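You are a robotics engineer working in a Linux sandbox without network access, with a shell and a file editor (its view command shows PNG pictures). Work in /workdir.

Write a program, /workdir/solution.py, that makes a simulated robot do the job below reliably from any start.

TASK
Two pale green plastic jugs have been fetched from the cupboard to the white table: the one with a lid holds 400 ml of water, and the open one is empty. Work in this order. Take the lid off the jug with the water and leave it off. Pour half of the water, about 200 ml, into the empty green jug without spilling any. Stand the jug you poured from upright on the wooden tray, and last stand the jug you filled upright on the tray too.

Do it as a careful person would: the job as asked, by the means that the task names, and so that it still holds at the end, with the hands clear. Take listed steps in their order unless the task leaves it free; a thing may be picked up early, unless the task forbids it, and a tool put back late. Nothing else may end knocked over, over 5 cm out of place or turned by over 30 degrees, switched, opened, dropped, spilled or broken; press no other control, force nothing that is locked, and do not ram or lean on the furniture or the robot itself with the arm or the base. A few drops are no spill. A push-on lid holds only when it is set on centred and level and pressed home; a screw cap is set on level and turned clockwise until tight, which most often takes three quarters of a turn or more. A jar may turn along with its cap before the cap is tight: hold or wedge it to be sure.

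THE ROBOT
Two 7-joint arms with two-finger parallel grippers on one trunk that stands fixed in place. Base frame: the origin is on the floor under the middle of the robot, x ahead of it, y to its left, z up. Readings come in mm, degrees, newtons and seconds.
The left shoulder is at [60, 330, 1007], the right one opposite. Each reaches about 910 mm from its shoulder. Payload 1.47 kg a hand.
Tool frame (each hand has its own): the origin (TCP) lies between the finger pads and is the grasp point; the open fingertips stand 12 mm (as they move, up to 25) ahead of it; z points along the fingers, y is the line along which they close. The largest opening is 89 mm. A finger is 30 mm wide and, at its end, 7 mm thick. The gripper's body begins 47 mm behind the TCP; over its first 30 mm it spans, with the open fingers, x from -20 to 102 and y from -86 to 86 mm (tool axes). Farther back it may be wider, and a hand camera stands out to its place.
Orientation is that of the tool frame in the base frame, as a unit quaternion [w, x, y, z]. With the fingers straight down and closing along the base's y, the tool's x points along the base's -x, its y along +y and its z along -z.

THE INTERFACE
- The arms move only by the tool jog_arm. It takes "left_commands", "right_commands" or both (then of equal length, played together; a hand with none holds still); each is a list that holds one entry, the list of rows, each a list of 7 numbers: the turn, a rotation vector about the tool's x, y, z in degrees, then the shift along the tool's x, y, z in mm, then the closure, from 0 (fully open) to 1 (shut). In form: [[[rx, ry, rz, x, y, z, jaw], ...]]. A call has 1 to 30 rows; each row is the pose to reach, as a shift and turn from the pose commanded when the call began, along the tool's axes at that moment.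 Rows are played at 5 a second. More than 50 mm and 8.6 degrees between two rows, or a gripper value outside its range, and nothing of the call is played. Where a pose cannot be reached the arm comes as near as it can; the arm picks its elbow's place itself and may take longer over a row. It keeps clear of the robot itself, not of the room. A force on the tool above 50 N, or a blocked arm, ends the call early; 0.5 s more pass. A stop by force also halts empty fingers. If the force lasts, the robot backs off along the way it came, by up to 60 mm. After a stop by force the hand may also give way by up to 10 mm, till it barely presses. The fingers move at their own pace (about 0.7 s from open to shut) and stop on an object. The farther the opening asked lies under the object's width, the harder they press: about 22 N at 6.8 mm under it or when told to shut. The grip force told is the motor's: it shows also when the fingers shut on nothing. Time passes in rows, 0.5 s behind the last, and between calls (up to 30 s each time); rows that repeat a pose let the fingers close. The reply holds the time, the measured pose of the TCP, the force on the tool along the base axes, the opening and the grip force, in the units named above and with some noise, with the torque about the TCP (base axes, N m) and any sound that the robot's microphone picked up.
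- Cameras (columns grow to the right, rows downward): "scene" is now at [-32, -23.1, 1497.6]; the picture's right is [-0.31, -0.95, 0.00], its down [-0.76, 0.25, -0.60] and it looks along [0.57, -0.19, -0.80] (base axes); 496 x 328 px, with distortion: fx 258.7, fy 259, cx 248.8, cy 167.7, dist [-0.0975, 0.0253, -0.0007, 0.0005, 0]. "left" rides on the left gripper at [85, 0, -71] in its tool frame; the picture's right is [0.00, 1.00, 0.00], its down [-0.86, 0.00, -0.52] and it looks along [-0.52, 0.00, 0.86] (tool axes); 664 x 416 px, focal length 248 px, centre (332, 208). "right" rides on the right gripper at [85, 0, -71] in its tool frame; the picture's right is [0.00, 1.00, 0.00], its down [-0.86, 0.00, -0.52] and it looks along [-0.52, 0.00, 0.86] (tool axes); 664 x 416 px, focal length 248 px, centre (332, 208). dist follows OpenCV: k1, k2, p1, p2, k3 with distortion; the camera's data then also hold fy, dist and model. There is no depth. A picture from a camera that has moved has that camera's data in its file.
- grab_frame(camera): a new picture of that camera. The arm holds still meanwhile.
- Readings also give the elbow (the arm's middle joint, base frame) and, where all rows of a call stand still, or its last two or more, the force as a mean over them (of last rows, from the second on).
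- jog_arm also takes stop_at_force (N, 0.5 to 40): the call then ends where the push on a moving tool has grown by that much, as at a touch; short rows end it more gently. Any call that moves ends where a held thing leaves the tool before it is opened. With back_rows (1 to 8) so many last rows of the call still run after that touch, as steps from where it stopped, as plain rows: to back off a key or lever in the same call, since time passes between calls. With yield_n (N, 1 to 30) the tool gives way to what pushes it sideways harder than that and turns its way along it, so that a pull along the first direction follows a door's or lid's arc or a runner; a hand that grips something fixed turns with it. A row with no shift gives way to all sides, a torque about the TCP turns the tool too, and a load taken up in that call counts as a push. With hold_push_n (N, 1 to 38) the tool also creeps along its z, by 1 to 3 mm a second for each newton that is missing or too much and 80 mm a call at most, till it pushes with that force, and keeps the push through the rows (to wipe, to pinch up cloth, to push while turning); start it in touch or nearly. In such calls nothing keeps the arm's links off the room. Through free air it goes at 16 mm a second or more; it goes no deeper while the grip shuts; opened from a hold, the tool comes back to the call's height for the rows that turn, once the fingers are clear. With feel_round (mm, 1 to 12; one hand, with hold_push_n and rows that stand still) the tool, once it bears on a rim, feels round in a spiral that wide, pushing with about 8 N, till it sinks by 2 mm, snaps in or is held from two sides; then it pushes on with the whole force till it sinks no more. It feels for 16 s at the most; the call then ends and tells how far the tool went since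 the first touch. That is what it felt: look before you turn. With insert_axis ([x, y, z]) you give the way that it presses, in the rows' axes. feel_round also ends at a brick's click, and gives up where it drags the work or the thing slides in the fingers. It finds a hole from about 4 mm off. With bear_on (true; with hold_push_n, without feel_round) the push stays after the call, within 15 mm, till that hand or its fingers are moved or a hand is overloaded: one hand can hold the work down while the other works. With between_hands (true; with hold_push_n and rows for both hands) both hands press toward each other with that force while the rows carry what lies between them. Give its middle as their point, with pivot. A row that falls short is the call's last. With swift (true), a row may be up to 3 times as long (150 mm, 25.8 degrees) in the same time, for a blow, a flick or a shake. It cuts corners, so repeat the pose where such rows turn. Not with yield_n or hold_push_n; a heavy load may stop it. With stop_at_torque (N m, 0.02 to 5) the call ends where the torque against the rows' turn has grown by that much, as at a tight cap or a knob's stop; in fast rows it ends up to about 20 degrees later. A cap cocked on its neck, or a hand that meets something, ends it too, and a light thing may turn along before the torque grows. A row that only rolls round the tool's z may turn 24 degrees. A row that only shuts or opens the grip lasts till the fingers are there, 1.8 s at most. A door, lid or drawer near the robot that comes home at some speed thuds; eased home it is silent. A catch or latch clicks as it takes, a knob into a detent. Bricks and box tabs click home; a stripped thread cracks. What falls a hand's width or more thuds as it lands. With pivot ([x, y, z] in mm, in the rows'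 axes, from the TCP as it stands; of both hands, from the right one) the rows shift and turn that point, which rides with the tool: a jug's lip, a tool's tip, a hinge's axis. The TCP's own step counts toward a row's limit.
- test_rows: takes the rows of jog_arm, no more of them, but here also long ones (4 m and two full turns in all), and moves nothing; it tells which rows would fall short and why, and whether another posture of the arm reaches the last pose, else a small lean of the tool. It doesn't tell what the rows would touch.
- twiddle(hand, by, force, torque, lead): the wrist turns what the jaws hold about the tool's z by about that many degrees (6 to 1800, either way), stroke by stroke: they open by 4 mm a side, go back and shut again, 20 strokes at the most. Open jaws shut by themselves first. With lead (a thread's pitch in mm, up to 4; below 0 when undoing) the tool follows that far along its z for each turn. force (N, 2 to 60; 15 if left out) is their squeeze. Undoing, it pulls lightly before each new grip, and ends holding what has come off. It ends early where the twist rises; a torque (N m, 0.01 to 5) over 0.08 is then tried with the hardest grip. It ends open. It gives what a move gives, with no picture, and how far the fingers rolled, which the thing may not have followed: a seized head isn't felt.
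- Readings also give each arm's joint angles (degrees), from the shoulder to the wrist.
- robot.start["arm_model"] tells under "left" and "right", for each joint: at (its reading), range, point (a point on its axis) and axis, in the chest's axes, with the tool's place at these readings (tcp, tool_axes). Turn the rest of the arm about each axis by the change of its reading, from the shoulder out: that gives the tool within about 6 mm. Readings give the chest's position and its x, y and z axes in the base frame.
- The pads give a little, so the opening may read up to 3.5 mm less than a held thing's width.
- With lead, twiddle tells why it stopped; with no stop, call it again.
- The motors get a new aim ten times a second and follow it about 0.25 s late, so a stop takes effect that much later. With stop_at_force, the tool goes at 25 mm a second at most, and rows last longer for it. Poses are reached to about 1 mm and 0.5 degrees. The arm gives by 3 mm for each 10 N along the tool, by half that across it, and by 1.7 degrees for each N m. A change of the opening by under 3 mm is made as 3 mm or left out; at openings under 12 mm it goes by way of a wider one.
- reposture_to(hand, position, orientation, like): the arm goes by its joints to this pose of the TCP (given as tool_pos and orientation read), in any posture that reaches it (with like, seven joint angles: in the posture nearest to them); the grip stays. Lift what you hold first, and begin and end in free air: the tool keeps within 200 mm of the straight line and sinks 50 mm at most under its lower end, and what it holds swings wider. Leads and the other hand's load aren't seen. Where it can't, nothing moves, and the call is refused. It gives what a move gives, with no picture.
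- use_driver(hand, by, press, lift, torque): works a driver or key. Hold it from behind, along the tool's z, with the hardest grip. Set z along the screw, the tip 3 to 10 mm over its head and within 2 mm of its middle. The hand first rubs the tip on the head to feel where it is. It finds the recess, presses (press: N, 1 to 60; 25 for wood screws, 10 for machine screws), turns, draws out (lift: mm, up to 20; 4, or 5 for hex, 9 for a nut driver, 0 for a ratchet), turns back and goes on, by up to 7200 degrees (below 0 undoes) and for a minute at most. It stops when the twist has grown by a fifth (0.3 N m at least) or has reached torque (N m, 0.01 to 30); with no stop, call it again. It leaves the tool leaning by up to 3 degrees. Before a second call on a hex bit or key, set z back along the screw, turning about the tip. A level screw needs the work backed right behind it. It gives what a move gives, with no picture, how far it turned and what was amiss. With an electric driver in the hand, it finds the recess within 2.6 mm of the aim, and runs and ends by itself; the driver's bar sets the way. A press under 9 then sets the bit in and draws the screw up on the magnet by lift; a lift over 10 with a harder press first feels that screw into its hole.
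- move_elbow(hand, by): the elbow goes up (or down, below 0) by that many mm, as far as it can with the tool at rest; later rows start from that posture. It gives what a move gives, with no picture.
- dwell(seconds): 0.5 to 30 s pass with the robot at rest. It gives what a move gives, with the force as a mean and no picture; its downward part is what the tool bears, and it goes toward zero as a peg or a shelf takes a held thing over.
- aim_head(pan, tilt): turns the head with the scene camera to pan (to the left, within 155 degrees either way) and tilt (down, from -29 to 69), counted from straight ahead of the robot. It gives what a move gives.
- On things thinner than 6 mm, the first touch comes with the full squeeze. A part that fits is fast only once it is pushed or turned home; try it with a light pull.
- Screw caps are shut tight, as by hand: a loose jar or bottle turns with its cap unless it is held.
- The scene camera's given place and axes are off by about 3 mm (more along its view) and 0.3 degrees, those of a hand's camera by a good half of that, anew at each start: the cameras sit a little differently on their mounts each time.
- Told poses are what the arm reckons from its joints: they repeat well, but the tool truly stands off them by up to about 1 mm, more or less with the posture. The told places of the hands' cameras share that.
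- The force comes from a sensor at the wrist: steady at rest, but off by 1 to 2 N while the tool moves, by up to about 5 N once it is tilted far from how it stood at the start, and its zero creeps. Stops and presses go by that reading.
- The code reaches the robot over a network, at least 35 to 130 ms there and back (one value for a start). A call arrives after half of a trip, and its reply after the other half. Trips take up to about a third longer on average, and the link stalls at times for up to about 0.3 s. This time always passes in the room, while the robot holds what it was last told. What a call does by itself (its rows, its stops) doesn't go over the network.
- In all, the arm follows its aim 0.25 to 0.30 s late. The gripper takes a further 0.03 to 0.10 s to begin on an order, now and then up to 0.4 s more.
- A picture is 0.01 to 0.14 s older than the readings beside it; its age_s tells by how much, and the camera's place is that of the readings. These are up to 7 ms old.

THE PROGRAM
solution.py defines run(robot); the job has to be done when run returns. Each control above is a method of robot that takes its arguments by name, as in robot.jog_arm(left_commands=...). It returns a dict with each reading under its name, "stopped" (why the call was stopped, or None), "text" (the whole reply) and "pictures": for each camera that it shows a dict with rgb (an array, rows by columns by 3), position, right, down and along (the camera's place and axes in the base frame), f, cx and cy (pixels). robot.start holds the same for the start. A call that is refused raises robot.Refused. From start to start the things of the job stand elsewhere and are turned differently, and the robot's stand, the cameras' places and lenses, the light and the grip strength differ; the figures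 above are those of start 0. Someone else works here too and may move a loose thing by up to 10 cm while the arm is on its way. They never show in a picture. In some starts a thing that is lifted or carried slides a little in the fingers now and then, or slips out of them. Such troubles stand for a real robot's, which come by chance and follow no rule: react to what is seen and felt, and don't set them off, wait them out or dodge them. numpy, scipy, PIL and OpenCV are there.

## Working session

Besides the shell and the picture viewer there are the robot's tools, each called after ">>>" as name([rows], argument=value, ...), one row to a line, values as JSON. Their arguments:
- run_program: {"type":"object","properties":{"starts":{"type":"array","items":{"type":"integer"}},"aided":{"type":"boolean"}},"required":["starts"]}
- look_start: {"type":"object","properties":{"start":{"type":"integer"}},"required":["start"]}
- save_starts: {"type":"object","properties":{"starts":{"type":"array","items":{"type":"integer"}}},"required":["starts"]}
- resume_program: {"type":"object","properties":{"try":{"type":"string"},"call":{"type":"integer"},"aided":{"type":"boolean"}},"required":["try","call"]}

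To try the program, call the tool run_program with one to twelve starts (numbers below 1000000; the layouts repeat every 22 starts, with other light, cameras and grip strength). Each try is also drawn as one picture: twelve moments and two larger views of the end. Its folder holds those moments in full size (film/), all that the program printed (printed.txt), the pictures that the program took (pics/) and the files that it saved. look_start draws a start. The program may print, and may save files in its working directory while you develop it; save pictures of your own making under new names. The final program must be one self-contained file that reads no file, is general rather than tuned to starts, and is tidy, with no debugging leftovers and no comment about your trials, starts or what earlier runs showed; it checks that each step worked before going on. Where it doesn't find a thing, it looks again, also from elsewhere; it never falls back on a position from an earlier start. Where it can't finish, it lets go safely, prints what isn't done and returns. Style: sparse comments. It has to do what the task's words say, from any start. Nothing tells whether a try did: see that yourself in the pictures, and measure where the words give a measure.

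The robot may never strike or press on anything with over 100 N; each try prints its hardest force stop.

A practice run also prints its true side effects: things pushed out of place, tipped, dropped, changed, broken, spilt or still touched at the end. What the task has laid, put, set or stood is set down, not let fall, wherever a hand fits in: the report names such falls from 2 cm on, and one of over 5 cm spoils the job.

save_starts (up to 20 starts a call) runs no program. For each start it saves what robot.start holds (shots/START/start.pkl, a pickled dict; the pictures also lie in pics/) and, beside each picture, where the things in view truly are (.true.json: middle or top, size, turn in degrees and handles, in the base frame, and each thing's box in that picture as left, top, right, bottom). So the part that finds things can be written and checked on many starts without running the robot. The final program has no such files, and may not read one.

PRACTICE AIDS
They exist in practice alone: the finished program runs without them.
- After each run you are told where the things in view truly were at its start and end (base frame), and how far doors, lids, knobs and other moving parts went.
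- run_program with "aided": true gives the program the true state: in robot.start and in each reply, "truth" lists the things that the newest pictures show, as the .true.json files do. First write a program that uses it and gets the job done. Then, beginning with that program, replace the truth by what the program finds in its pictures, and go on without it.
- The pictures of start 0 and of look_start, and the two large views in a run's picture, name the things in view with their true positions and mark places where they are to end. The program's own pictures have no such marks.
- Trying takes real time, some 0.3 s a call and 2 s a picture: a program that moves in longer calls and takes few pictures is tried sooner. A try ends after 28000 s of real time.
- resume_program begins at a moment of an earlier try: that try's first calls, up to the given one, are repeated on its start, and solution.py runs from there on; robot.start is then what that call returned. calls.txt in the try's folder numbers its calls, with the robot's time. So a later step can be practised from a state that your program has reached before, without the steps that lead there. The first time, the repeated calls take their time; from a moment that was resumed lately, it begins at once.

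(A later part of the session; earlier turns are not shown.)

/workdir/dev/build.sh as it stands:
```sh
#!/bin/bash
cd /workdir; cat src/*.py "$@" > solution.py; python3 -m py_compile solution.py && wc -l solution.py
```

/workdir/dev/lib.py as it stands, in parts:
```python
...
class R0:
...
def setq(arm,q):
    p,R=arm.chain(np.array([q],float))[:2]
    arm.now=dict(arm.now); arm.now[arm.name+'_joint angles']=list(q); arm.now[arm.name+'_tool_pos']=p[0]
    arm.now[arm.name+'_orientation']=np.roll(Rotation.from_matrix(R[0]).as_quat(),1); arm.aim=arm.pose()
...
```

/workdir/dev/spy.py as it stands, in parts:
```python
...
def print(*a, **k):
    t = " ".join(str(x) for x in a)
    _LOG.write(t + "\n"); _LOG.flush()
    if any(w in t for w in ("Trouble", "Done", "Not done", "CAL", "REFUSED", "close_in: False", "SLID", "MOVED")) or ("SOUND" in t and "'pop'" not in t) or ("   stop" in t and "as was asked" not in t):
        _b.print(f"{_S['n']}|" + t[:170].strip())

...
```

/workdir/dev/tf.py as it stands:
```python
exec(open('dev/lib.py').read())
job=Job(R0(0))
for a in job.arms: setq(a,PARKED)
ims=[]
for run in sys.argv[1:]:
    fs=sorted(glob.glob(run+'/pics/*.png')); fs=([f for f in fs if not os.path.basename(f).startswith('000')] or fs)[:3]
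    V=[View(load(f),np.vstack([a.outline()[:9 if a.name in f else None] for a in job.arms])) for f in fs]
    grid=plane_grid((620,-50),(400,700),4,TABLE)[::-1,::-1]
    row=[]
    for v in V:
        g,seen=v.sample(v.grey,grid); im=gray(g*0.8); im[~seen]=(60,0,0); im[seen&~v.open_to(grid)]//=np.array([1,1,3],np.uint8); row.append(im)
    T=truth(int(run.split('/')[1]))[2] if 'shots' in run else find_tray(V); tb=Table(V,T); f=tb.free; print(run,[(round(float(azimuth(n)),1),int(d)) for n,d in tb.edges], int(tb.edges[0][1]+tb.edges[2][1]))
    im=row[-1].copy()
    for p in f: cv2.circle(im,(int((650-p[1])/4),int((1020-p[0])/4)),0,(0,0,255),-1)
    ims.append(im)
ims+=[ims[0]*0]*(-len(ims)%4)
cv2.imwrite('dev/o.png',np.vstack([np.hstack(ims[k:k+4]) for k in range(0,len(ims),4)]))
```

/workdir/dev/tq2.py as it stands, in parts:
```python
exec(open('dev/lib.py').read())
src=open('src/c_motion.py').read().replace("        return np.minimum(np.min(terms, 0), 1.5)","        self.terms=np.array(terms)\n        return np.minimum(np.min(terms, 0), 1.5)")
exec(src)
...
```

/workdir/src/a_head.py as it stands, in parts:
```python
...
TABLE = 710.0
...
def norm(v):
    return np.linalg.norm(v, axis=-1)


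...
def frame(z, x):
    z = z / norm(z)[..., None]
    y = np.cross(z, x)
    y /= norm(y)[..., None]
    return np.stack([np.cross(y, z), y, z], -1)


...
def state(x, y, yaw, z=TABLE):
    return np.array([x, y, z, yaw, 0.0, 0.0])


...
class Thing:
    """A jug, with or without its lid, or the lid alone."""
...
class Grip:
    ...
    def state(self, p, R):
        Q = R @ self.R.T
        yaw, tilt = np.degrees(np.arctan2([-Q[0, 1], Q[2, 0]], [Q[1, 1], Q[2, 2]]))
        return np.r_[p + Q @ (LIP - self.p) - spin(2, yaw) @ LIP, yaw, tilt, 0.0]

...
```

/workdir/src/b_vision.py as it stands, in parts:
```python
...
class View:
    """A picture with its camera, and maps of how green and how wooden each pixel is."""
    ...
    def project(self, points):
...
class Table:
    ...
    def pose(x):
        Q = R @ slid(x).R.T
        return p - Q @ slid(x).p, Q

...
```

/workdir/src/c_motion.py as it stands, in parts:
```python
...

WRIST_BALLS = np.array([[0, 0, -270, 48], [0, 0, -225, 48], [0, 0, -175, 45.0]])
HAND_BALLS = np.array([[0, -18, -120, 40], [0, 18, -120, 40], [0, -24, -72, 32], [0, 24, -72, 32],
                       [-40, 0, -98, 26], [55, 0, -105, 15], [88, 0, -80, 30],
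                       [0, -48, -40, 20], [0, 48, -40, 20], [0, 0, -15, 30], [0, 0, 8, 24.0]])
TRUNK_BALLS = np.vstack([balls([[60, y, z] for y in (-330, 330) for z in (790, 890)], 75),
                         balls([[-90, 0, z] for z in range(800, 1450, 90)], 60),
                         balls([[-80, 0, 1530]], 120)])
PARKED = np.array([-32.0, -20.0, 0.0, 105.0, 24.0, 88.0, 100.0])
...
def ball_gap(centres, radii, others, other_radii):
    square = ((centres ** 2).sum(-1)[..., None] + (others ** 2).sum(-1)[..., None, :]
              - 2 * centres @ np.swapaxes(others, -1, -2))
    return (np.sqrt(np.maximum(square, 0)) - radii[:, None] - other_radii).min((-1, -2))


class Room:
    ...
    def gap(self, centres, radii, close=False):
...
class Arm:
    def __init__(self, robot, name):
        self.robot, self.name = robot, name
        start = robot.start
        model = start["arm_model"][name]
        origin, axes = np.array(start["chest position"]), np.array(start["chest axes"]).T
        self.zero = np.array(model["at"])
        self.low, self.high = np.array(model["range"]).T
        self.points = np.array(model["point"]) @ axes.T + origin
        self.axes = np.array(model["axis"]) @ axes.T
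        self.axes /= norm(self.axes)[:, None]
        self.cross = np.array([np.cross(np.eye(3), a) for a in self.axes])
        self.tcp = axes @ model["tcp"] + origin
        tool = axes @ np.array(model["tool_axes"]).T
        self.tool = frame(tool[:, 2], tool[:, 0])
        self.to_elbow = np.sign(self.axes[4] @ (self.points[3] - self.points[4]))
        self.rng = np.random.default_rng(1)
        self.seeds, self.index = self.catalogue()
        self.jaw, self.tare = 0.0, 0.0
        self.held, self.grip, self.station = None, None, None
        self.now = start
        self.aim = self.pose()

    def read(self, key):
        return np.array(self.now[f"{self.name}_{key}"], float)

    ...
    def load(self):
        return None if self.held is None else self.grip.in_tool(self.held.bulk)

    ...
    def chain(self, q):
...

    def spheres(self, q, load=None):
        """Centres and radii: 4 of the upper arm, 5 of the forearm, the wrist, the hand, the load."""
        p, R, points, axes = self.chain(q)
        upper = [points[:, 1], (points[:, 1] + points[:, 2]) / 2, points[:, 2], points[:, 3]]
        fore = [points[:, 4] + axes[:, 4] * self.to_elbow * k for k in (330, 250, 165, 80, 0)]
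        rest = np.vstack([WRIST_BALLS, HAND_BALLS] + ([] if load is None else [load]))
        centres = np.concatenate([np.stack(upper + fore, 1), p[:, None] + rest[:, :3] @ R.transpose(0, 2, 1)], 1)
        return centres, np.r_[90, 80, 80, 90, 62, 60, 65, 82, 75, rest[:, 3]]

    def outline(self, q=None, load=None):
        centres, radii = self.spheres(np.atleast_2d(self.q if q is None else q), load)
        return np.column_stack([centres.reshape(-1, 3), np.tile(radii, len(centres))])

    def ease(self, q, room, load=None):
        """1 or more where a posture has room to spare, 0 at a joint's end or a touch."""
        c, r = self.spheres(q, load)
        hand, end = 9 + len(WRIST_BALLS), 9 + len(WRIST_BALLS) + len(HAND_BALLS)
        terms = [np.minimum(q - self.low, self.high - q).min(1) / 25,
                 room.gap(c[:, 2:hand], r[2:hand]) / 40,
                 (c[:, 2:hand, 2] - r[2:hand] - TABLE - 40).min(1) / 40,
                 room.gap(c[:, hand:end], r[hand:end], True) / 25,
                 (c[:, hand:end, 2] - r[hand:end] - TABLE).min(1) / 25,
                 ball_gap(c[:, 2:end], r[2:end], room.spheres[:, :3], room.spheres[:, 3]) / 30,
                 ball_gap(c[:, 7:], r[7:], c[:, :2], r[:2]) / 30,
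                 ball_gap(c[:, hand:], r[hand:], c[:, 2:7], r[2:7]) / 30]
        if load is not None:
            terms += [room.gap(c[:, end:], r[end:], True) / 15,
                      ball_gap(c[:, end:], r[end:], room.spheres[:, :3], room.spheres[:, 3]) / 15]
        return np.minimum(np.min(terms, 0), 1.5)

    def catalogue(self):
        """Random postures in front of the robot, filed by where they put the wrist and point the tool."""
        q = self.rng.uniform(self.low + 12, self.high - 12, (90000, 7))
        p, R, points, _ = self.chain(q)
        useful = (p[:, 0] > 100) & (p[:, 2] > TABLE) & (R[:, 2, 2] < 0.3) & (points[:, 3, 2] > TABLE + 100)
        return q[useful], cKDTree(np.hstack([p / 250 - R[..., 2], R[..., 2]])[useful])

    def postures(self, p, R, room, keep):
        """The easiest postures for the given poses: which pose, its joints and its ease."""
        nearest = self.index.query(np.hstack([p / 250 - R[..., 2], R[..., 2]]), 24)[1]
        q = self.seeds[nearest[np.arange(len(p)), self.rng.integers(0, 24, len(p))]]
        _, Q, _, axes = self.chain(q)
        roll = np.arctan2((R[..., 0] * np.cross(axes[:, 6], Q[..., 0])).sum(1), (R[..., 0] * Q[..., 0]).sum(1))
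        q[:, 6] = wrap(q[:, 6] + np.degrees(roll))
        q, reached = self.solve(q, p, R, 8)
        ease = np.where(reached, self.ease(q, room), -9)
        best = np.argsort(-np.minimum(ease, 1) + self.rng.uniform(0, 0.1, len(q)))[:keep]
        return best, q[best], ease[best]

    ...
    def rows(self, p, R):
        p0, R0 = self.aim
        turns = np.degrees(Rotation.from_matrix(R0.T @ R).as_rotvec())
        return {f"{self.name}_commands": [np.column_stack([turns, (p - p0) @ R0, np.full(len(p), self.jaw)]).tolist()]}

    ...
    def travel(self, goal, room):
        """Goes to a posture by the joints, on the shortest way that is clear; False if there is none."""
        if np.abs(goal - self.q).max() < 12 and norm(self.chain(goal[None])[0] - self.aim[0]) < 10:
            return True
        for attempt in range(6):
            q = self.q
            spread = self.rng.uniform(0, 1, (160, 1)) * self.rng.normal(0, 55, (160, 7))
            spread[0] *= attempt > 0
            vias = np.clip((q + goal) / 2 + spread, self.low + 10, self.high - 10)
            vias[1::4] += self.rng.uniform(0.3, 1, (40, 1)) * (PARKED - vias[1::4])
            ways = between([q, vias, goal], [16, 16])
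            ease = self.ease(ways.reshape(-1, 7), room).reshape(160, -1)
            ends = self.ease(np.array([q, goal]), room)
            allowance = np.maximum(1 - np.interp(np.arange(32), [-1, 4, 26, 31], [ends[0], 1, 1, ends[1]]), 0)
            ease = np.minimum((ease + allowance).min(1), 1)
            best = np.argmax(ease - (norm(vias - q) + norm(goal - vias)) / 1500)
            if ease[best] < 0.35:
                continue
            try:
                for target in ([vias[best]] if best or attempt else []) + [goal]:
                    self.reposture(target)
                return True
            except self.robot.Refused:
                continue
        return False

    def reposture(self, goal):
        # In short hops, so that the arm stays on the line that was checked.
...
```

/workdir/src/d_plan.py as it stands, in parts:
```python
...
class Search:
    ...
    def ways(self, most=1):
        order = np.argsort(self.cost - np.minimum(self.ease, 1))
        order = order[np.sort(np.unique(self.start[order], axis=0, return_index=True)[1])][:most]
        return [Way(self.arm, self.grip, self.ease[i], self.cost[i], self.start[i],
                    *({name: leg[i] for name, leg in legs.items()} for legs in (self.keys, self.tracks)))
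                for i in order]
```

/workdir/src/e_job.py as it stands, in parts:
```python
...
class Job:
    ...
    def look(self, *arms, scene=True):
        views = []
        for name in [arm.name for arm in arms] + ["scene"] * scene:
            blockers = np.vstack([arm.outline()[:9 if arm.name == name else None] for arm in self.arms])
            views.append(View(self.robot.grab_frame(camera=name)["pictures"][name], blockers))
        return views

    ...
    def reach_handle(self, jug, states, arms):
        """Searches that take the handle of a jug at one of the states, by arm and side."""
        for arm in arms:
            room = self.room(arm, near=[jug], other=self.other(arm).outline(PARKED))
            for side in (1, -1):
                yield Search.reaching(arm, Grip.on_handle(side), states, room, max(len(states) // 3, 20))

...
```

```bash
cd /workdir; head -60 runs/024_start4/log.txt | cut -c1-170
```

```text
   lid_colour 0.20
   lid_colour 0.09
[10 20s] survey: (array([ 389. , -213. ,   -7.5]), 'err [-1.7  1.5 -0.5] yaw -2 tilt 0', array([398.5,  33. , -13.5]), 'err [-2.5 -0.6 -0.5] yaw 2 tilt 0', array([678. , 
[13 20s] locate: full jug True 3v [ 388.5 -216.5   -5. ] err [-2.1 -1.2 -0.5] yaw 0 tilt 0
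[13 20s] locate_tray: True [678.  -29.5   0. ] err [2.  0.5] 0
[13 20s] locate: empty jug True 3v [398.5  33.5 -14.5] err [-2.6 -0.4 -0.5] yaw 2 tilt 0
[13 20s] plan_taking: full jug turning False None turn None
[13 20s] plan_taking: full jug turning True l+1 e1.00 c0.91 ['in'] yaw -124 turn r+0 e1.00 c0.19 ['in', 'turn', 'out'] yaw -5
   repost 15 right [-49.3  -0.7  31.4 104.4  -2.6  91.6  41.5] off [ 7.4 -0.1 -7.7  0.1  0.2 -0.2 -0.2]
[20 51s] locate: empty jug True 2v [398.5  35.5 -15. ] err [-2.7  1.5 -0.5] yaw 1 tilt 0
[20 51s] locate: full jug True 2v [ 388.5 -215.    -5. ] err [-2.1  0.3 -0.5] yaw 0 tilt 0
[22 54s] locate: full jug True 1v [ 389. -215.   -5.] err [-1.6  0.3 -0.5] yaw 0 tilt 0
[24 58s] close_in: True r+0 e1.00 c0.19 ['in', 'turn', 'out'] yaw -5 gap 25.5 27.9 F [ 0.4 -0.4 -0.4]
   repost 35 left [ 48.7   1.8  -5.9 115.5 -60.9  57.5 120.7] off [-24.1   0.4  24.8  -0.4  -0.7   1.2   0.5]
   REFUSED reposture_to it found no way there; nothing moved
   REFUSED reposture_to it found no way there; nothing moved
   REFUSED reposture_to it found no way there; nothing moved
   REFUSED reposture_to it found no way there; nothing moved
   REFUSED reposture_to it found no way there; nothing moved
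   REFUSED reposture_to it found no way there; nothing moved
[46 89s] close_in: False l+1 e1.00 c0.91 ['in'] yaw -124 gap 23.7 0.1 F [ 0.  -1.9  1.4]
   repost 47 left [ 44.5   1.7  -3.7 115.1 -59.6  57.9 120.7] off [ 14.5   0.1 -14.4  -0.    0.5  -0.2  -0.2]
[52 96s] locate: full jug True 3v [ 384.  -220.5 -124.5] err [-3.  -2.6 -0.5] yaw -0 tilt 0
[52 96s] locate_tray: True [678.  -27.5   0. ] err [2.  2.5] 0
[52 96s] locate: empty jug True 3v [398.5  33.  -13.5] err [-2.5 -0.6 -0.5] yaw 2 tilt 0
[52 96s] plan_taking: full jug turning False l+1 e1.00 c0.73 ['in'] yaw -124 turn None
   repost 55 left [ 48.5   2.1  -5.3 115.1 -60.7  57.7 120.5] off [-11.8   0.1  12.1  -0.3  -0.2   0.5   0.1]
   REFUSED reposture_to it found no way there; nothing moved
   REFUSED reposture_to it found no way there; nothing moved
   REFUSED reposture_to it found no way there; nothing moved
   REFUSED reposture_to it found no way there; nothing moved
   REFUSED reposture_to it found no way there; nothing moved
   REFUSED reposture_to it found no way there; nothing moved
[65 126s] close_in: False l+1 e1.00 c0.73 ['in'] yaw -124 gap 23.7 0.0 F [-0.2 -1.5  2.2]
   repost 66 left [ 45.1   1.6  -3.5 114.7 -58.9  58.7 120.1] off [ 5.1 -0.1 -5.3  0.1  0.2 -0.2 -0.1]
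[71 132s] locate: full jug True 3v [ 383.5 -220.5 -124. ] err [-3.4 -2.7 -0.5] yaw 0 tilt 0
[71 132s] locate_tray: True [678. -34.   0.] err [ 2. -4.] 0
[71 132s] locate: empty jug True 3v [398.5  33.5 -14. ] err [-2.6 -0.2 -0.5] yaw 2 tilt 0
[71 132s] plan_taking: full jug turning False l+1 e1.00 c0.70 ['in'] yaw -124 turn None
   REFUSED reposture_to it found no way there; nothing moved
   REFUSED reposture_to it found no way there; nothing moved
   REFUSED reposture_to it found no way there; nothing moved
   repost 80 left [ 81.4  11.9  -4.7 120.1 -97.   45.3 129.3] off [-5.2 -0.1  5.4  0.1 -0.8  0.8  0. ]
   REFUSED reposture_to it found no way there; nothing moved
   repost 82 left [ 81.5  12.3  -3.  120.9 -99.5  44.3 129.8] off [-4.6 -0.   4.8 -0.  -0.4  0.8 -0.1]
   REFUSED reposture_to it found no way there; nothing moved
   REFUSED reposture_to it found no way there; nothing moved
[84 158s] close_in: False l+1 e1.00 c0.70 ['in'] yaw -124 gap 23.7 0.0 F [-0.2 -1.5  1.6]
   repost 85 left [ 40.6   1.5   1.2 115.6 -58.6  59.4 119.8] off [ 12.7   0.1 -13.1  -0.2   0.5  -0.4  -0.6]
[90 164s] locate: full jug True 3v [ 383.5 -220.5 -123.5] err [-3.3 -2.8 -0.5] yaw 0 tilt 0
[90 164s] locate_tray: True [678. -28.   0.] err [2. 2.] 0
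[90 164s] locate: empty jug True 3v [398.5  33.5 -14. ] err [-2.6 -0.2 -0.5] yaw 2 tilt 0
[90 164s] plan_taking: full jug turning False l+1 e0.99 c0.72 ['in'] yaw -124 turn None
   repost 93 left [ 48.6   2.6  -5.2 114.5 -59.7  58.3 120.1] off [-4.8 -0.2  4.9  0.2 -0.1  0.2 -0.1]
   REFUSED reposture_to it found no way there; nothing moved
   REFUSED reposture_to it found no way there; nothing moved
   REFUSED reposture_to it found no way there; nothing moved
   repost 99 left [ 81.6  12.2  -4.8 118.9 -96.5  45.7 128.6] off [-4.8 -0.   5.3  0.1 -0.6  1.2 -0.3]
   REFUSED reposture_to it found no way there; nothing moved
   REFUSED reposture_to it found no way there; nothing moved
```

View /workdir/runs/024_start4/film.png

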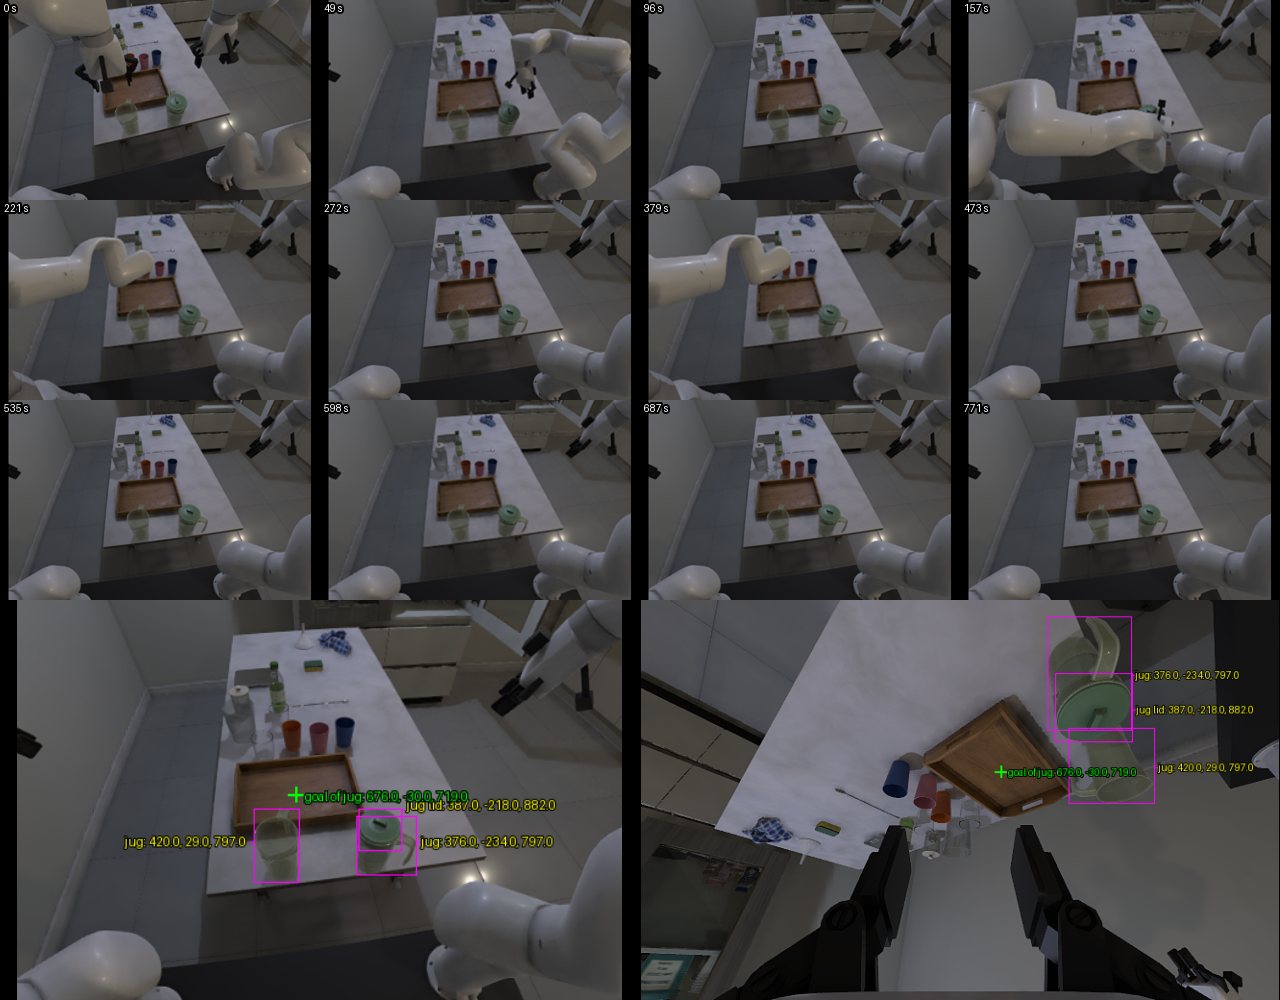

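```bash
cd /workdir; sed -n 30,48p runs/024_start4/calls.txt; cat > dev/x1.py <<'E'

def run(robot):
    np.set_printoptions(precision=0, suppress=True, linewidth=200)
    job = Job(robot)
    arm = job.arms[0]
    job.full, job.empty = Thing("full", state(384, -220.5, -124), lid=True), Thing("empty", state(398, 33, -14))
    job.things, job.tray = [job.full, job.empty], state(678, -30, 0)
    print("now", arm.q, arm.pose()[0], job.arms[1].q)
    room = job.room(arm, near=[job.full])
    for search in job.reach_handle(job.full, np.tile(job.full.s, (100, 1)), [arm]):
        for way in search.ways(3):
            q = way.start
            p, R = arm.chain(q[None])[:2]
            print("goal", q, p[0], R[0][:, 2] * 100, "ease", way.ease)
            c, r = arm.spheres(q[None])
            print(np.c_[c[0], r].astype(int).tolist())
            print(robot.test_rows(**arm.rows(p, R))[:600] if isinstance(robot.test_rows(**arm.rows(p, R)), str) else robot.test_rows(**arm.rows(p, R)))
            for like in (q.tolist(), None):
                try:
                    kw = dict(like=like) if like else {}
                    out = robot.reposture_to(hand="left", position=p[0].tolist(), orientation=np.roll(Rotation.from_matrix(R[0]).as_quat(), 1).tolist(), **kw)
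                    arm.now = out; arm.aim = arm.pose()
                    print("ok", arm.q); return
                except robot.Refused as e:
                    print("refused", like is not None, e)
E
dev/build.sh dev/x1.py
```

```text
30 74.7 s reposture_to
31 76.3 s reposture_to
32 77.8 s reposture_to
33 79.0 s jog_arm
34 80.8 s reposture_to
35 82.5 s reposture_to
36 84.1 s reposture_to
37 85.5 s reposture_to
38 86.8 s reposture_to
39 87.9 s reposture_to
40 89.0 s reposture_to
41 91.8 s reposture_to
42 94.4 s reposture_to
43 96.0 s reposture_to
44 96.1 s grab_frame
45 96.2 s grab_frame
46 96.3 s grab_frame
47 115.2 s jog_arm
48 118.0 s reposture_to
1490 solution.py
```

>>> resume_program(try="024_start4", call=38)

```text
start 4: the program ran to its end; ended at 89 s after 12 calls; force stops 0; side effects: none; picture: runs/025_start4/film.png
truly, at the start (base frame, mm): jug middle [410.0, -217.0, 797.0], turned 85.0 degrees; jug middle [420.0, 29.0, 797.0], turned 74.0 degrees; tray top [676.0, -30.0, 719.0], turned -90.0 degrees; jug lid middle [391.0, -215.0, 882.0], turned 85.0 degrees
truly, at the end (base frame, mm): jug middle [376.0, -234.0, 797.0], turned -34.0 degrees; jug middle [420.0, 29.0, 797.0], turned 74.0 degrees; tray top [676.0, -30.0, 719.0], turned -90.0 degrees; jug lid middle [387.0, -218.0, 882.0], turned -34.0 degrees
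thing moved
goal [-139.  -18. -135.  121. -108.   55.  127.] [ 265. -252.  965.] [ 77. -52. -37.] ease 1
[[59, 330, 1007, 90], [93, 300, 1146, 80], [127, 271, 1286, 80], [130, 220, 1274, 90], [147, 159, 1321, 62], [141, 100, 1267, 60], [135, 37, 1210, 65], [129, -24, 1153, 82], [123, -83, 1099, 75], [57, -112, 1065, 48], [92, -135, 1048, 48], [130, -161, 1030, 45], [182, -175, 1009, 40], [162, -205, 1009, 40], [223, -195, 991, 32], [196, -235, 991, 32], [177, -193, 964, 26], [201, -209, 1054, 15], [230, -229, 1076, 30], [261, -191, 979, 20], [207, -271, 979, 20], [253, -244, 970, 30], [271, -256, 961, 24]]
{'stopped': None, 'text': 'left hand would fall short: row 1 (row 1: the arm would meet the other arm; short by 26.0 mm and 4.0 degrees; no clear posture reaches the last pose from here; it does with the tool turned by [-9.0, -7.0, -10.0] degrees about the base axes)', 'left hand would fall short': 'row 1 (row 1: the arm would meet the other arm; short by 26.0 mm and 4.0 degrees; no clear posture reaches the last pose from here; it does with the tool turned by [-9.0, -7.0, -10.0] degrees about the base axes)', 'pictures': {}}
refused True it found no way there; nothing moved
refused False it found no way there; nothing moved
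goal [-152.  -23. -120.  121. -112.   61.  125.] [ 265. -252.  965.] [ 77. -52. -37.] ease 0.9236508847431344
[[59, 330, 1007, 90], [111, 302, 1141, 80], [162, 275, 1275, 80], [162, 223, 1265, 90], [183, 162, 1310, 62], [169, 103, 1258, 60], [153, 40, 1203, 65], [138, -22, 1148, 82], [123, -81, 1097, 75], [57, -112, 1065, 48], [92, -135, 1048, 48], [130, -161, 1030, 45], [182, -175, 1009, 40], [162, -205, 1009, 40], [223, -195, 991, 32], [196, -235, 991, 32], [177, -193, 964, 26], [201, -209, 1054, 15], [230, -229, 1076, 30], [261, -191, 979, 20], [207, -271, 979, 20], [253, -244, 970, 30], [271, -256, 961, 24]]
{'stopped': None, 'text': 'left hand would fall short: row 1 (row 1: the arm would meet the other arm; short by 26.0 mm and 4.0 degrees; no clear posture reaches the last pose from here; it does with the tool turned by [-9.0, -7.0, -10.0] degrees about the base axes)', 'left hand would fall short': 'row 1 (row 1: the arm would meet the other arm; short by 26.0 mm and 4.0 degrees; no clear posture reaches the last pose from here; it does with the tool turned by [-9.0, -7.0, -10.0] degrees about the base axes)', 'pictures': {}}
refused True it found no way there; nothing moved
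refused False it found no way there; nothing moved
```

```bash
cd /workdir; python3 - <<'E'
def sub(f,a,b):
    s=open(f).read(); assert s.count(a)==1,(f,a,s.count(a)); open(f,'w').write(s.replace(a,b))
f='src/c_motion.py'
s=open(f).read()
i=s.index('    def spheres(self'); j=s.index('    def outline(self')
s=s[:i]+'''    def spheres(self, q, load=None):
        """Centres and radii: of the shoulder, the arm, the wrist, the hand and the load."""
        p, R, points, axes = self.chain(q)
        joint, along, across, radii = LINK_BALLS.T
        joint = joint.astype(int)
        links = points[:, joint] + axes[:, joint - 1] * along[:, None] + axes[:, joint] * across[:, None]
        rest = np.vstack([WRIST_BALLS, HAND_BALLS] + ([] if load is None else [load]))
        centres = np.concatenate([links, p[:, None] + rest[:, :3] @ R.transpose(0, 2, 1)], 1)
        return centres, np.r_[radii, rest[:, 3]]

'''+s[j:]
open('/tmp/new_motion.py','w').write(s)
E
cat > /tmp/m.py <<'E'
exec(open('dev/lib.py').read())
r=R0(4); job=Job(r)
for a in job.arms:
    print(a.name,a.low,a.high,a.to_elbow)
    p,R,pts,ax=a.chain(np.zeros((1,7)))
    print(np.c_[pts[0],ax[0]*100]); print(p,R[0])
E
python3 /tmp/m.py
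```

```text
left [-175. -116. -175.   -3. -175.  -95. -175.] [175. 118. 175. 181. 175. 178. 175.] 1.0
[[  60.1  330.1 1007.1    0.     0.  -100. ]
 [  60.1  330.1 1007.1    0.   100.     0. ]
 [  60.1  330.  1300.1    0.     0.  -100. ]
 [ 112.5  330.1 1300.1    0.   100.     0. ]
 [  35.   330.  1642.6    0.     0.  -100. ]
 [  35.   330.  1642.6    0.   100.     0. ]
 [ -41.   330.1 1739.7    0.     0.  -100. ]]
[[ -41.1  330.1 1889.5]] [[-1. -0. -0.]
 [ 0. -1. -0.]
 [-0. -0.  1.]]
right [-175. -116. -175.   -3. -175.  -95. -175.] [175. 118. 175. 181. 175. 178. 175.] -1.0
[[  59.9 -329.9 1007.1    0.     0.   100. ]
 [  59.9 -329.9 1007.1    0.   100.     0. ]
 [  59.9 -329.9 1300.1    0.    -0.   100. ]
 [ 112.4 -329.9 1300.1    0.   100.     0. ]
 [  34.9 -329.9 1642.7    0.    -0.   100. ]
 [  34.9 -329.9 1642.7    0.   100.     0. ]
 [ -41.  -329.9 1739.7    0.    -0.   100. ]]
[[ -41.  -330.  1889.4]] [[-1. -0.  0.]
 [ 0. -1. -0.]
 [ 0. -0.  1.]]
```

```bash
cd /workdir; ls runs/024_start4/pics | head -12; ls runs/025_start4/film runs/025_start4/pics; cat > /tmp/m.py <<'E'
exec(open('dev/lib.py').read())
ims=[]
for i,c in [(4,'scene'),(13,'scene'),(4,'left'),(7,'scene')]:
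    r=R0(i); job=Job(r); v=View(r.start['pictures'][c])
    im=np.ascontiguousarray(np.clip(v.cam['rgb'][...,::-1]*(230/np.percentile(v.cam['rgb'],97)),0,255).astype(np.uint8))
    k=640/im.shape[1]; im=cv2.resize(im,None,fx=k,fy=k)
    for b in np.vstack([a.outline() for a in job.arms if a.name!=c]+[TRUNK_BALLS[:4]]):
        d=b[:3]-v.eye; D=norm(d)
        if D<b[3]*1.05 or d@v.axes[:,2]<30: continue
        F=frame(d,np.array([0.3,0.2,1.])); t=np.radians(np.arange(0,360,10)); s=b[3]/D
        pts=v.eye+(np.c_[np.cos(t)*s,np.sin(t)*s,np.sqrt(1-s*s)+0*t]@F.T)*D
        cv2.polylines(im,[np.clip(v.project(pts)*k,-2000,3000).astype(np.int32)],True,(0,0,255),1)
    ims.append(cv2.resize(im,(640,420)))
cv2.imwrite('dev/o.png',np.vstack([np.hstack(ims[:2]),np.hstack(ims[2:])]))
job=Job(R0(4)); a=job.arms[1]; setq(a,PARKED); print(a.outline().round().tolist())
E
python3 /tmp/m.py
```

```text
000_left.json
000_left.png
000_right.json
000_right.png
000_scene.json
000_scene.png
009_left.json
009_left.png
010_right.json
010_right.png
011_scene.json
011_scene.png
runs/025_start4/film:
00_0s.png
01_6s.png
02_11s.png
03_20s.png
04_43s.png
05_49s.png
06_57s.png
07_66s.png
08_72s.png
09_78s.png
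10_85s.png
11_89s.png
[[60.0, -330.0, 1007.0, 90.0], [17.0, -303.0, 1145.0, 80.0], [-25.0, -277.0, 1282.0, 80.0], [17.0, -303.0, 1300.0, 90.0], [22.0, -306.0, 1379.0, 62.0], [89.0, -348.0, 1386.0, 60.0], [161.0, -393.0, 1393.0, 65.0], [233.0, -438.0, 1400.0, 82.0], [300.0, -480.0, 1407.0, 75.0], [356.0, -528.0, 1438.0, 48.0], [370.0, -515.0, 1397.0, 48.0], [386.0, -501.0, 1351.0, 45.0], [417.0, -497.0, 1302.0, 40.0], [390.0, -473.0, 1301.0, 40.0], [436.0, -487.0, 1259.0, 32.0], [400.0, -455.0, 1257.0, 32.0], [434.0, -451.0, 1298.0, 26.0], [375.0, -519.0, 1265.0, 15.0], [364.0, -534.0, 1228.0, 30.0], [464.0, -494.0, 1231.0, 20.0], [393.0, -430.0, 1227.0, 20.0], [436.0, -455.0, 1206.0, 30.0], [443.0, -449.0, 1186.0, 24.0]]ls: cannot access 'runs/025_start4/pics': No such file or directory
```

View /workdir/dev/o.png

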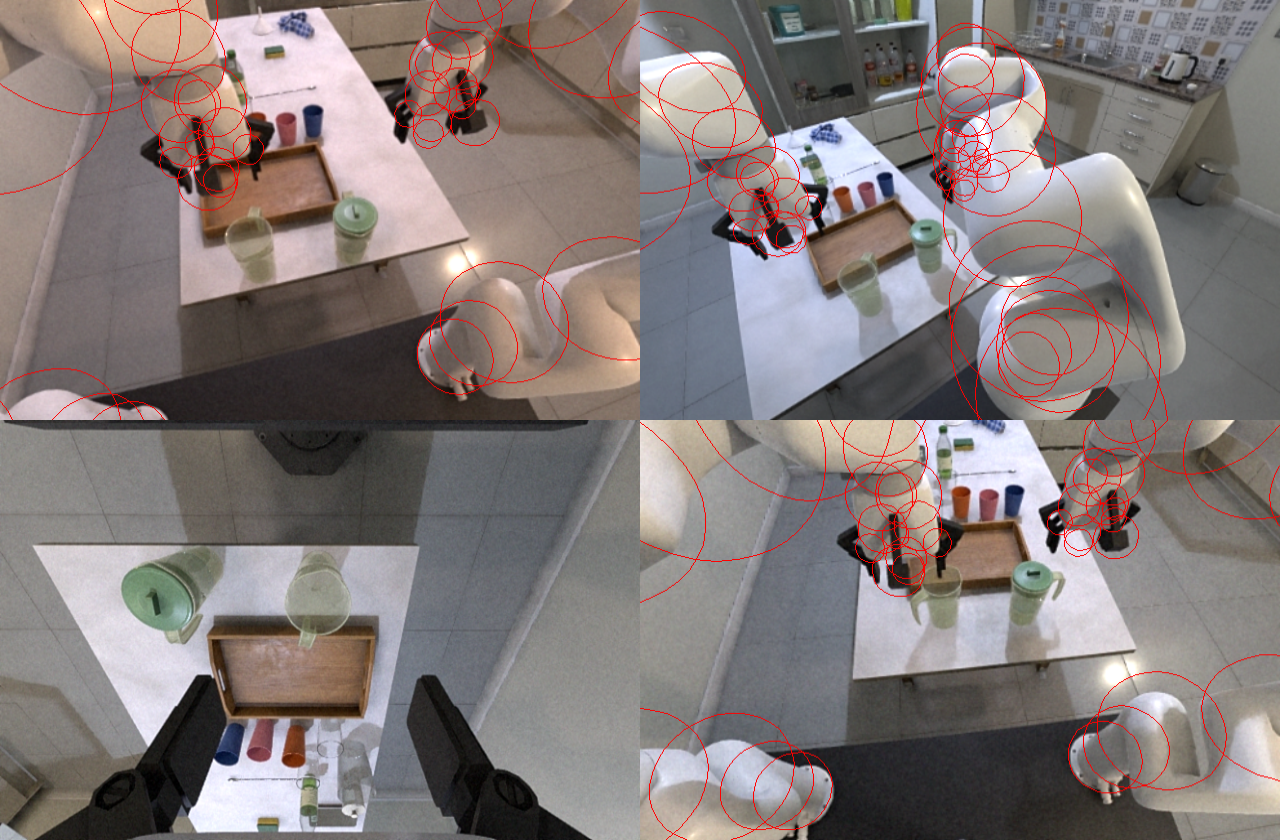

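```bash
cd /workdir; cat > /tmp/m.py <<'E'
exec(open('dev/lib.py').read())
ims=[]
def extra(a,sg):
    p,R,P,A=[x[0] for x in a.chain(a.q[None])]
    up=(P[2]-P[1])/293; fo=-A[4]*a.to_elbow
    out=[np.r_[P[1]+up*k+sg*A[1]*70,52] for k in (0,110)]
    out+=[np.r_[P[3]+fo*k+sg*A[3]*70,48] for k in (0,)]+[np.r_[P[4]-fo*k+sg*A[3]*70,48] for k in (250,)]
    out+=[np.r_[P[4]-fo*k+sg*A[5]*65,40] for k in (0,80)]
    return np.array(out)
for i,c in [(13,'scene'),(4,'scene'),(10,'scene'),(15,'scene'),(18,'scene'),(9,'scene')]:
    r=R0(i); job=Job(r); v=View(r.start['pictures'][c])
    im=np.ascontiguousarray(np.clip(v.cam['rgb'][...,::-1]*(230/np.percentile(v.cam['rgb'],97)),0,255).astype(np.uint8))
    k=640/im.shape[1]; im=cv2.resize(im,None,fx=k,fy=k)
    for sg,col in ((1,(0,0,255)),(-1,(255,0,0))):
      for n,b in enumerate(np.vstack([extra(a,sg) for a in job.arms])):
        d=b[:3]-v.eye; D=norm(d)
        if D<b[3]*1.05 or d@v.axes[:,2]<30: continue
        F=frame(d,np.array([0.3,0.2,1.])); t=np.radians(np.arange(0,360,10)); s=b[3]/D
        pts=v.eye+(np.c_[np.cos(t)*s,np.sin(t)*s,np.sqrt(1-s*s)+0*t]@F.T)*D
        cv2.polylines(im,[np.clip(v.project(pts)*k,-2000,3000).astype(np.int32)],True,col,1)
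        cv2.putText(im,str(n%6),tuple(int(x) for x in np.clip(v.project(b[:3])*k,-999,2000)),0,0.5,col)
    ims.append(cv2.resize(im,(640,420)))
cv2.imwrite('dev/o.png',np.vstack([np.hstack(ims[k:k+2]) for k in (0,2,4)]))
E
python3 /tmp/m.py
```

```text
(no output)
```

View /workdir/dev/o.png

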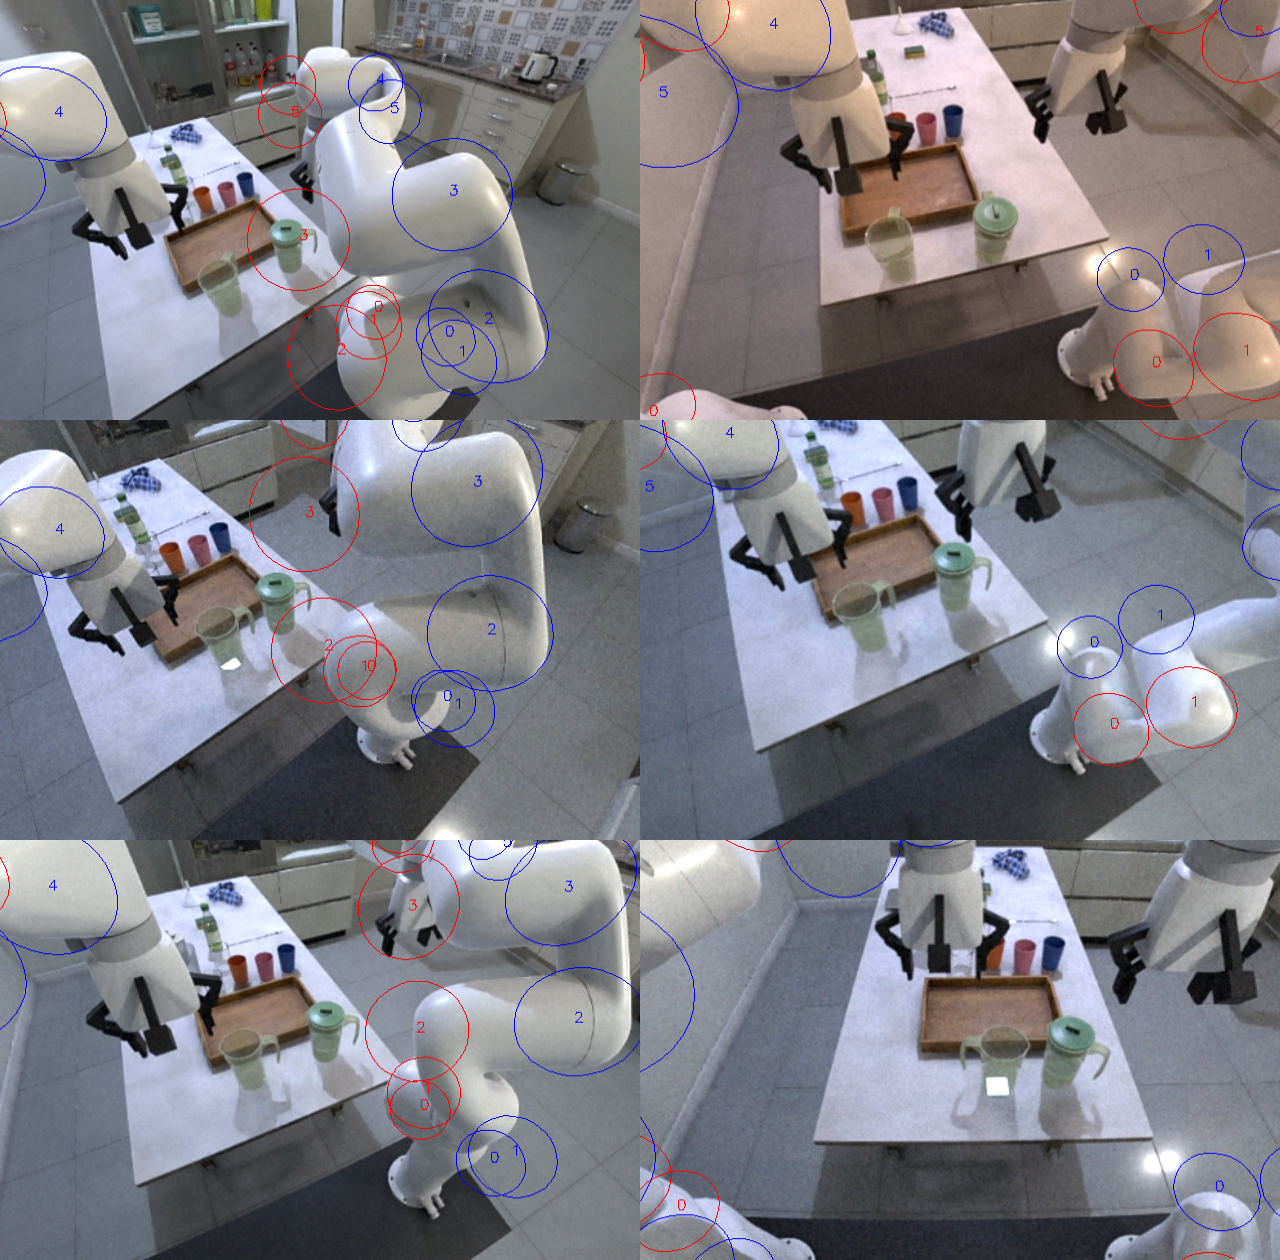

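```bash
cd /workdir; python3 - <<'E'
def sub(f,a,b):
    s=open(f).read(); assert s.count(a)==1,(f,a,s.count(a)); open(f,'w').write(s.replace(a,b))
f='src/c_motion.py'
s=open(f).read()
i=s.index('    def spheres(self'); j=s.index('    def outline(self')
s=s[:i]+'''    def spheres(self, q, load=None):
        """Centres and radii, from the shoulder out to the hand and its load."""
        p, R, points, axes = self.chain(q)
        shoulder, top, elbow, wrist = np.moveaxis(points[:, 1:5], 1, 0)
        middle, back = (shoulder + top) / 2, axes[:, 4] * self.to_elbow
        links = [shoulder, middle, shoulder + 70 * axes[:, 1], middle + 65 * axes[:, 1], top, elbow,
                 elbow - 70 * axes[:, 3], wrist + 250 * back - 70 * axes[:, 3]]
        links += [wrist + k * back for k in (330, 250, 165, 80, 0)]
        rest = np.vstack([WRIST_BALLS, HAND_BALLS] + ([] if load is None else [load]))
        centres = np.concatenate([np.stack(links, 1), p[:, None] + rest[:, :3] @ R.transpose(0, 2, 1)], 1)
        return centres, np.r_[LINK_RADII, rest[:, 3]]

'''+s[j:]
i=s.index('        hand, end = 9 +'); j=s.index('        if load is not None:\n            terms')
s=s[:i]+'''        upper, wrist, hand = 4, len(LINK_RADII) - 2, len(LINK_RADII) + len(WRIST_BALLS)
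        end = hand + len(HAND_BALLS)
        terms = [np.minimum(q - self.low, self.high - q).min(1) / 25,
                 room.gap(c[:, upper:hand], r[upper:hand]) / 40,
                 (c[:, upper:hand, 2] - r[upper:hand] - TABLE - 40).min(1) / 40,
                 room.gap(c[:, hand:end], r[hand:end], True) / 25,
                 (c[:, hand:end, 2] - r[hand:end] - TABLE).min(1) / 25,
                 ball_gap(c[:, upper:end], r[upper:end], room.spheres[:, :3], room.spheres[:, 3]) / 30,
                 ball_gap(c[:, wrist:], r[wrist:], c[:, :upper], r[:upper]) / 30,
                 ball_gap(c[:, hand:], r[hand:], c[:, upper:wrist], r[upper:wrist]) / 30]
'''+s[j:]
open(f,'w').write(s)
sub(f,'WRIST_BALLS = np','LINK_RADII = np.array([90.0, 75, 62, 58, 75, 80, 55, 55, 62, 60, 65, 82, 75])\nWRIST_BALLS = np')
sub(f,'''        self.seeds, self.index = self.catalogue()
''','''        self.seeds, self.index = self.catalogue()
        self.unreached = np.zeros((0, 7))
''')
sub(f,'''        ease = np.where(reached, self.ease(q, room), -9)
        best =''','''        reached &= (norm(q[:, None] - self.unreached) > 40).all(1)
        ease = np.where(reached, self.ease(q, room), -9)
        best =''')
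sub(f,'''            except self.robot.Refused:
                continue
        return False
''','''            except self.robot.Refused:
                continue
        self.unreached = np.vstack([self.unreached, goal])
        return False
''')
sub('src/e_job.py','''            blockers = np.vstack([arm.outline()[:9 if arm.name == name else None] for arm in self.arms])
''','''            blockers = np.vstack([arm.outline()[:len(LINK_RADII) if arm.name == name else None]
                                  for arm in self.arms])
''')
E
sed -i 's/\[:9 if/[:13 if/' dev/tp.py dev/tf.py dev/tl.py
(python3 dev/tp.py 0 1 2 3 4 5 6 7 8 9 10 > /tmp/a.txt 2>&1 &  python3 dev/tp.py 11 12 13 14 15 16 17 18 19 20 21 > /tmp/b.txt 2>&1; wait); cat /tmp/a.txt /tmp/b.txt | cut -c1-250 | sed 's/ A \[.*\] B \[[^]]*\]//' 
```

```text
0 | l+1* e1.00 T(r+0* e1.00 to -147) | lid r+0 e1.00[570. 120.] c0.87 in 166/176 len 428 | re r-1 e1.00 | pour -154 at [ 10. -85.] | B l-1 e0.92 | 31s
1 | l+1* e1.00 T(r+0* e1.00 to -143) | lid r+0 e1.00[ 680. -330.] c0.61 in 134/141 len 232 | re r-1 e1.00 | pour -139 at [ 0. 95.] | B l+1 e1.00 | 23s
2 | r-1 e1.00 T(r+0* e1.00 to -126) | lid l+0 e1.00[610. 300.] c0.83 in 65/65 len 438 | pour -138 at [ -20. -105.] | B l+1 e1.00 | 24s
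3 | l+1* e0.92 T(r+0* e1.00 to -166) | lid r+0 e1.00[ 570. -120.] c0.67 in 83/83 len 174 | re r-1 e1.00 | pour -147 at [-20. -95.] | B l-1 e1.00 | 24s
4 | l+1* e1.00 T(r+0* e1.00 to -140) | lid r+0 e1.00[ 560. -390.] c0.66 in 36/36 len 454 | re r-1 e1.00 | pour -124 at [-10. -85.] | B l-1 e1.00 | 23s
5 | l+1* e1.00 T(r+0* e1.00 to -148) | lid r+0 e1.00[ 610. -380.] c0.43 in 149/149 len 208 | re r-1 e1.00 | pour -133 at [  0. 105.] | B r+1 e1.00 | 17s
6 | l+1 e1.00 T(l+0* e1.00 to 142) | lid r+0 e1.00[ 680. -330.] c0.61 in 46/46 len 356 | pour 171 at [ 40. 105.] | B l+1 e0.99 | 25s
7 | l+1 e0.98 T(r+0* e1.00 to -153) | lid r+0 e0.95[ 760. -410.] c0.64 in 145/145 len 296 | pour -133 at [ 40. 115.] | B l-1 e1.00 | 16s
8 | l+1* e1.00 T(r+0* e1.00 to -167) | lid r+0 e1.00[ 700. -340.] c0.52 in 88/88 len 273 | re r-1 e1.00 | pour -143 at [  10. -115.] | B l-1 e1.00 | 27s
9 | l+1* e0.60 | lid r+0 e0.89[ 750. -360.] c1.30 in 106/169 len 242 | re r+1 e1.00 T(r+0* e1.00 to -44) | pour -34 at [ 8. 95.] | B r-1 e1.00 | 36s
10 | l+1 e0.77 T(r+0* e1.00 to -167) | lid r+0 e1.00[540. -10.] c0.78 in 180/180 len 424 | pour 145 at [ 10. 115.] | B r+1 e1.00 T(r+0* e1.00 to -135) | 16s
11 | l+1* e1.00 T(r+0* e1.00 to -164) | lid r+0 e1.00[ 690. -380.] c0.64 in 127/131 len 245 | re r-1 e1.00 | pour -140 at [ -20. -115.] | B l-1 e1.00 | 25s
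12 | l+1* e0.97 T(r+0* e1.00 to 150) | lid r+0 e1.00[ 730. -280.] c0.47 in 151/151 len 220 | re r+1 e1.00 | pour -91 at [-40. -95.] | B r-1 e1.00 | 17s
13 | l+1 e0.79 T(r+0* e1.00 to -164) | lid r+0 e1.00[580. 100.] c0.87 in 176/176 len 429 | pour -137 at [ 10. 115.] | B r+1 e0.90 | 12s
14 | r+1 e0.68 | lid l+0 e0.76[490. 200.] c1.58 in 58/58 len 428 | pour -48 at [ -10. -105.] | B l-1 e1.00 | 33s
15 | l+1* e1.00 T(r+0* e1.00 to -161) | lid r+0 e0.89[580. 120.] c0.85 in 172/176 len 437 | re r-1 e1.00 | pour -140 at [ 20. -95.] | B l+1 e0.89 | 17s
16 | l+1 e0.91 T(r+0* e1.00 to -156) | lid r+0 e1.00[ 550. -110.] c1.21 in -24/-24 len 207 | pour -114 at [ 50. 105.] | B r-1 e1.00 | 20s
17 | l+1* e1.00 T(r+0* e1.00 to -163) | lid r+0 e1.00[ 560. -420.] c0.74 in 91/91 len 207 | re r-1 e1.00 | pour -143 at [10. 95.] | B r+1 e1.00 | 16s
18 | l+1* e0.85 T(r+0* e1.00 to -166) | lid r+0 e0.73[550.  90.] c0.93 in 171/171 len 415 | re r-1 e1.00 | pour -159 at [-10. -95.] | B l+1 e1.00 | 24s
19 | l+1* e0.97 T(r+0* e1.00 to -149) | lid r+0 e1.00[ 650. -360.] c1.00 in 101/144 len 210 | re r-1 e1.00 | pour -138 at [ 40. -85.] | B r-1 e1.00 | 21s
20 | l+1* e0.95 | lid r+0 e1.00[ 650. -390.] c0.84 in 119/119 len 177 | re r-1 e1.00 | pour -140 at [  10. -105.] | B r+1 e0.94 | 21s
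21 | l-1 e0.52 T(r+0* e1.00 to 53) | lid r+0 e1.00[ 670. -340.] c0.45 in 74/74 len 243 | pour 3 at [-20.  95.] | B r-1 e1.00 | 18s
```

```bash
cd /workdir; dev/build.sh dev/spy.py
```

```text
1567 solution.py
```

>>> run_program(starts=[4], aided=true)

```text
start 4: the program ran to its end; ended at 475 s after 263 calls; force stops 0; side effects: none; picture: runs/026_start4/film.png
truly, at the start (base frame, mm): jug middle [410.0, -217.0, 797.0], turned 85.0 degrees; jug middle [420.0, 29.0, 797.0], turned 74.0 degrees; tray top [676.0, -30.0, 719.0], turned -90.0 degrees; jug lid middle [391.0, -215.0, 882.0], turned 85.0 degrees
truly, at the end (base frame, mm): jug middle [645.0, -134.0, 806.0], turned -116.0 degrees; jug middle [686.0, 83.0, 806.0], turned 124.0 degrees; tray top [676.0, -30.0, 719.0], turned -90.0 degrees
32|[32 78s] close_in: False l+1 e0.97 c0.85 ['in'] yaw -134 gap 23.7 0.1 F [ 0.6 -1.1  0.5]
236|CAL filled jug holds 201; poured 211; water 390; lag 0.1
263|Done.
```

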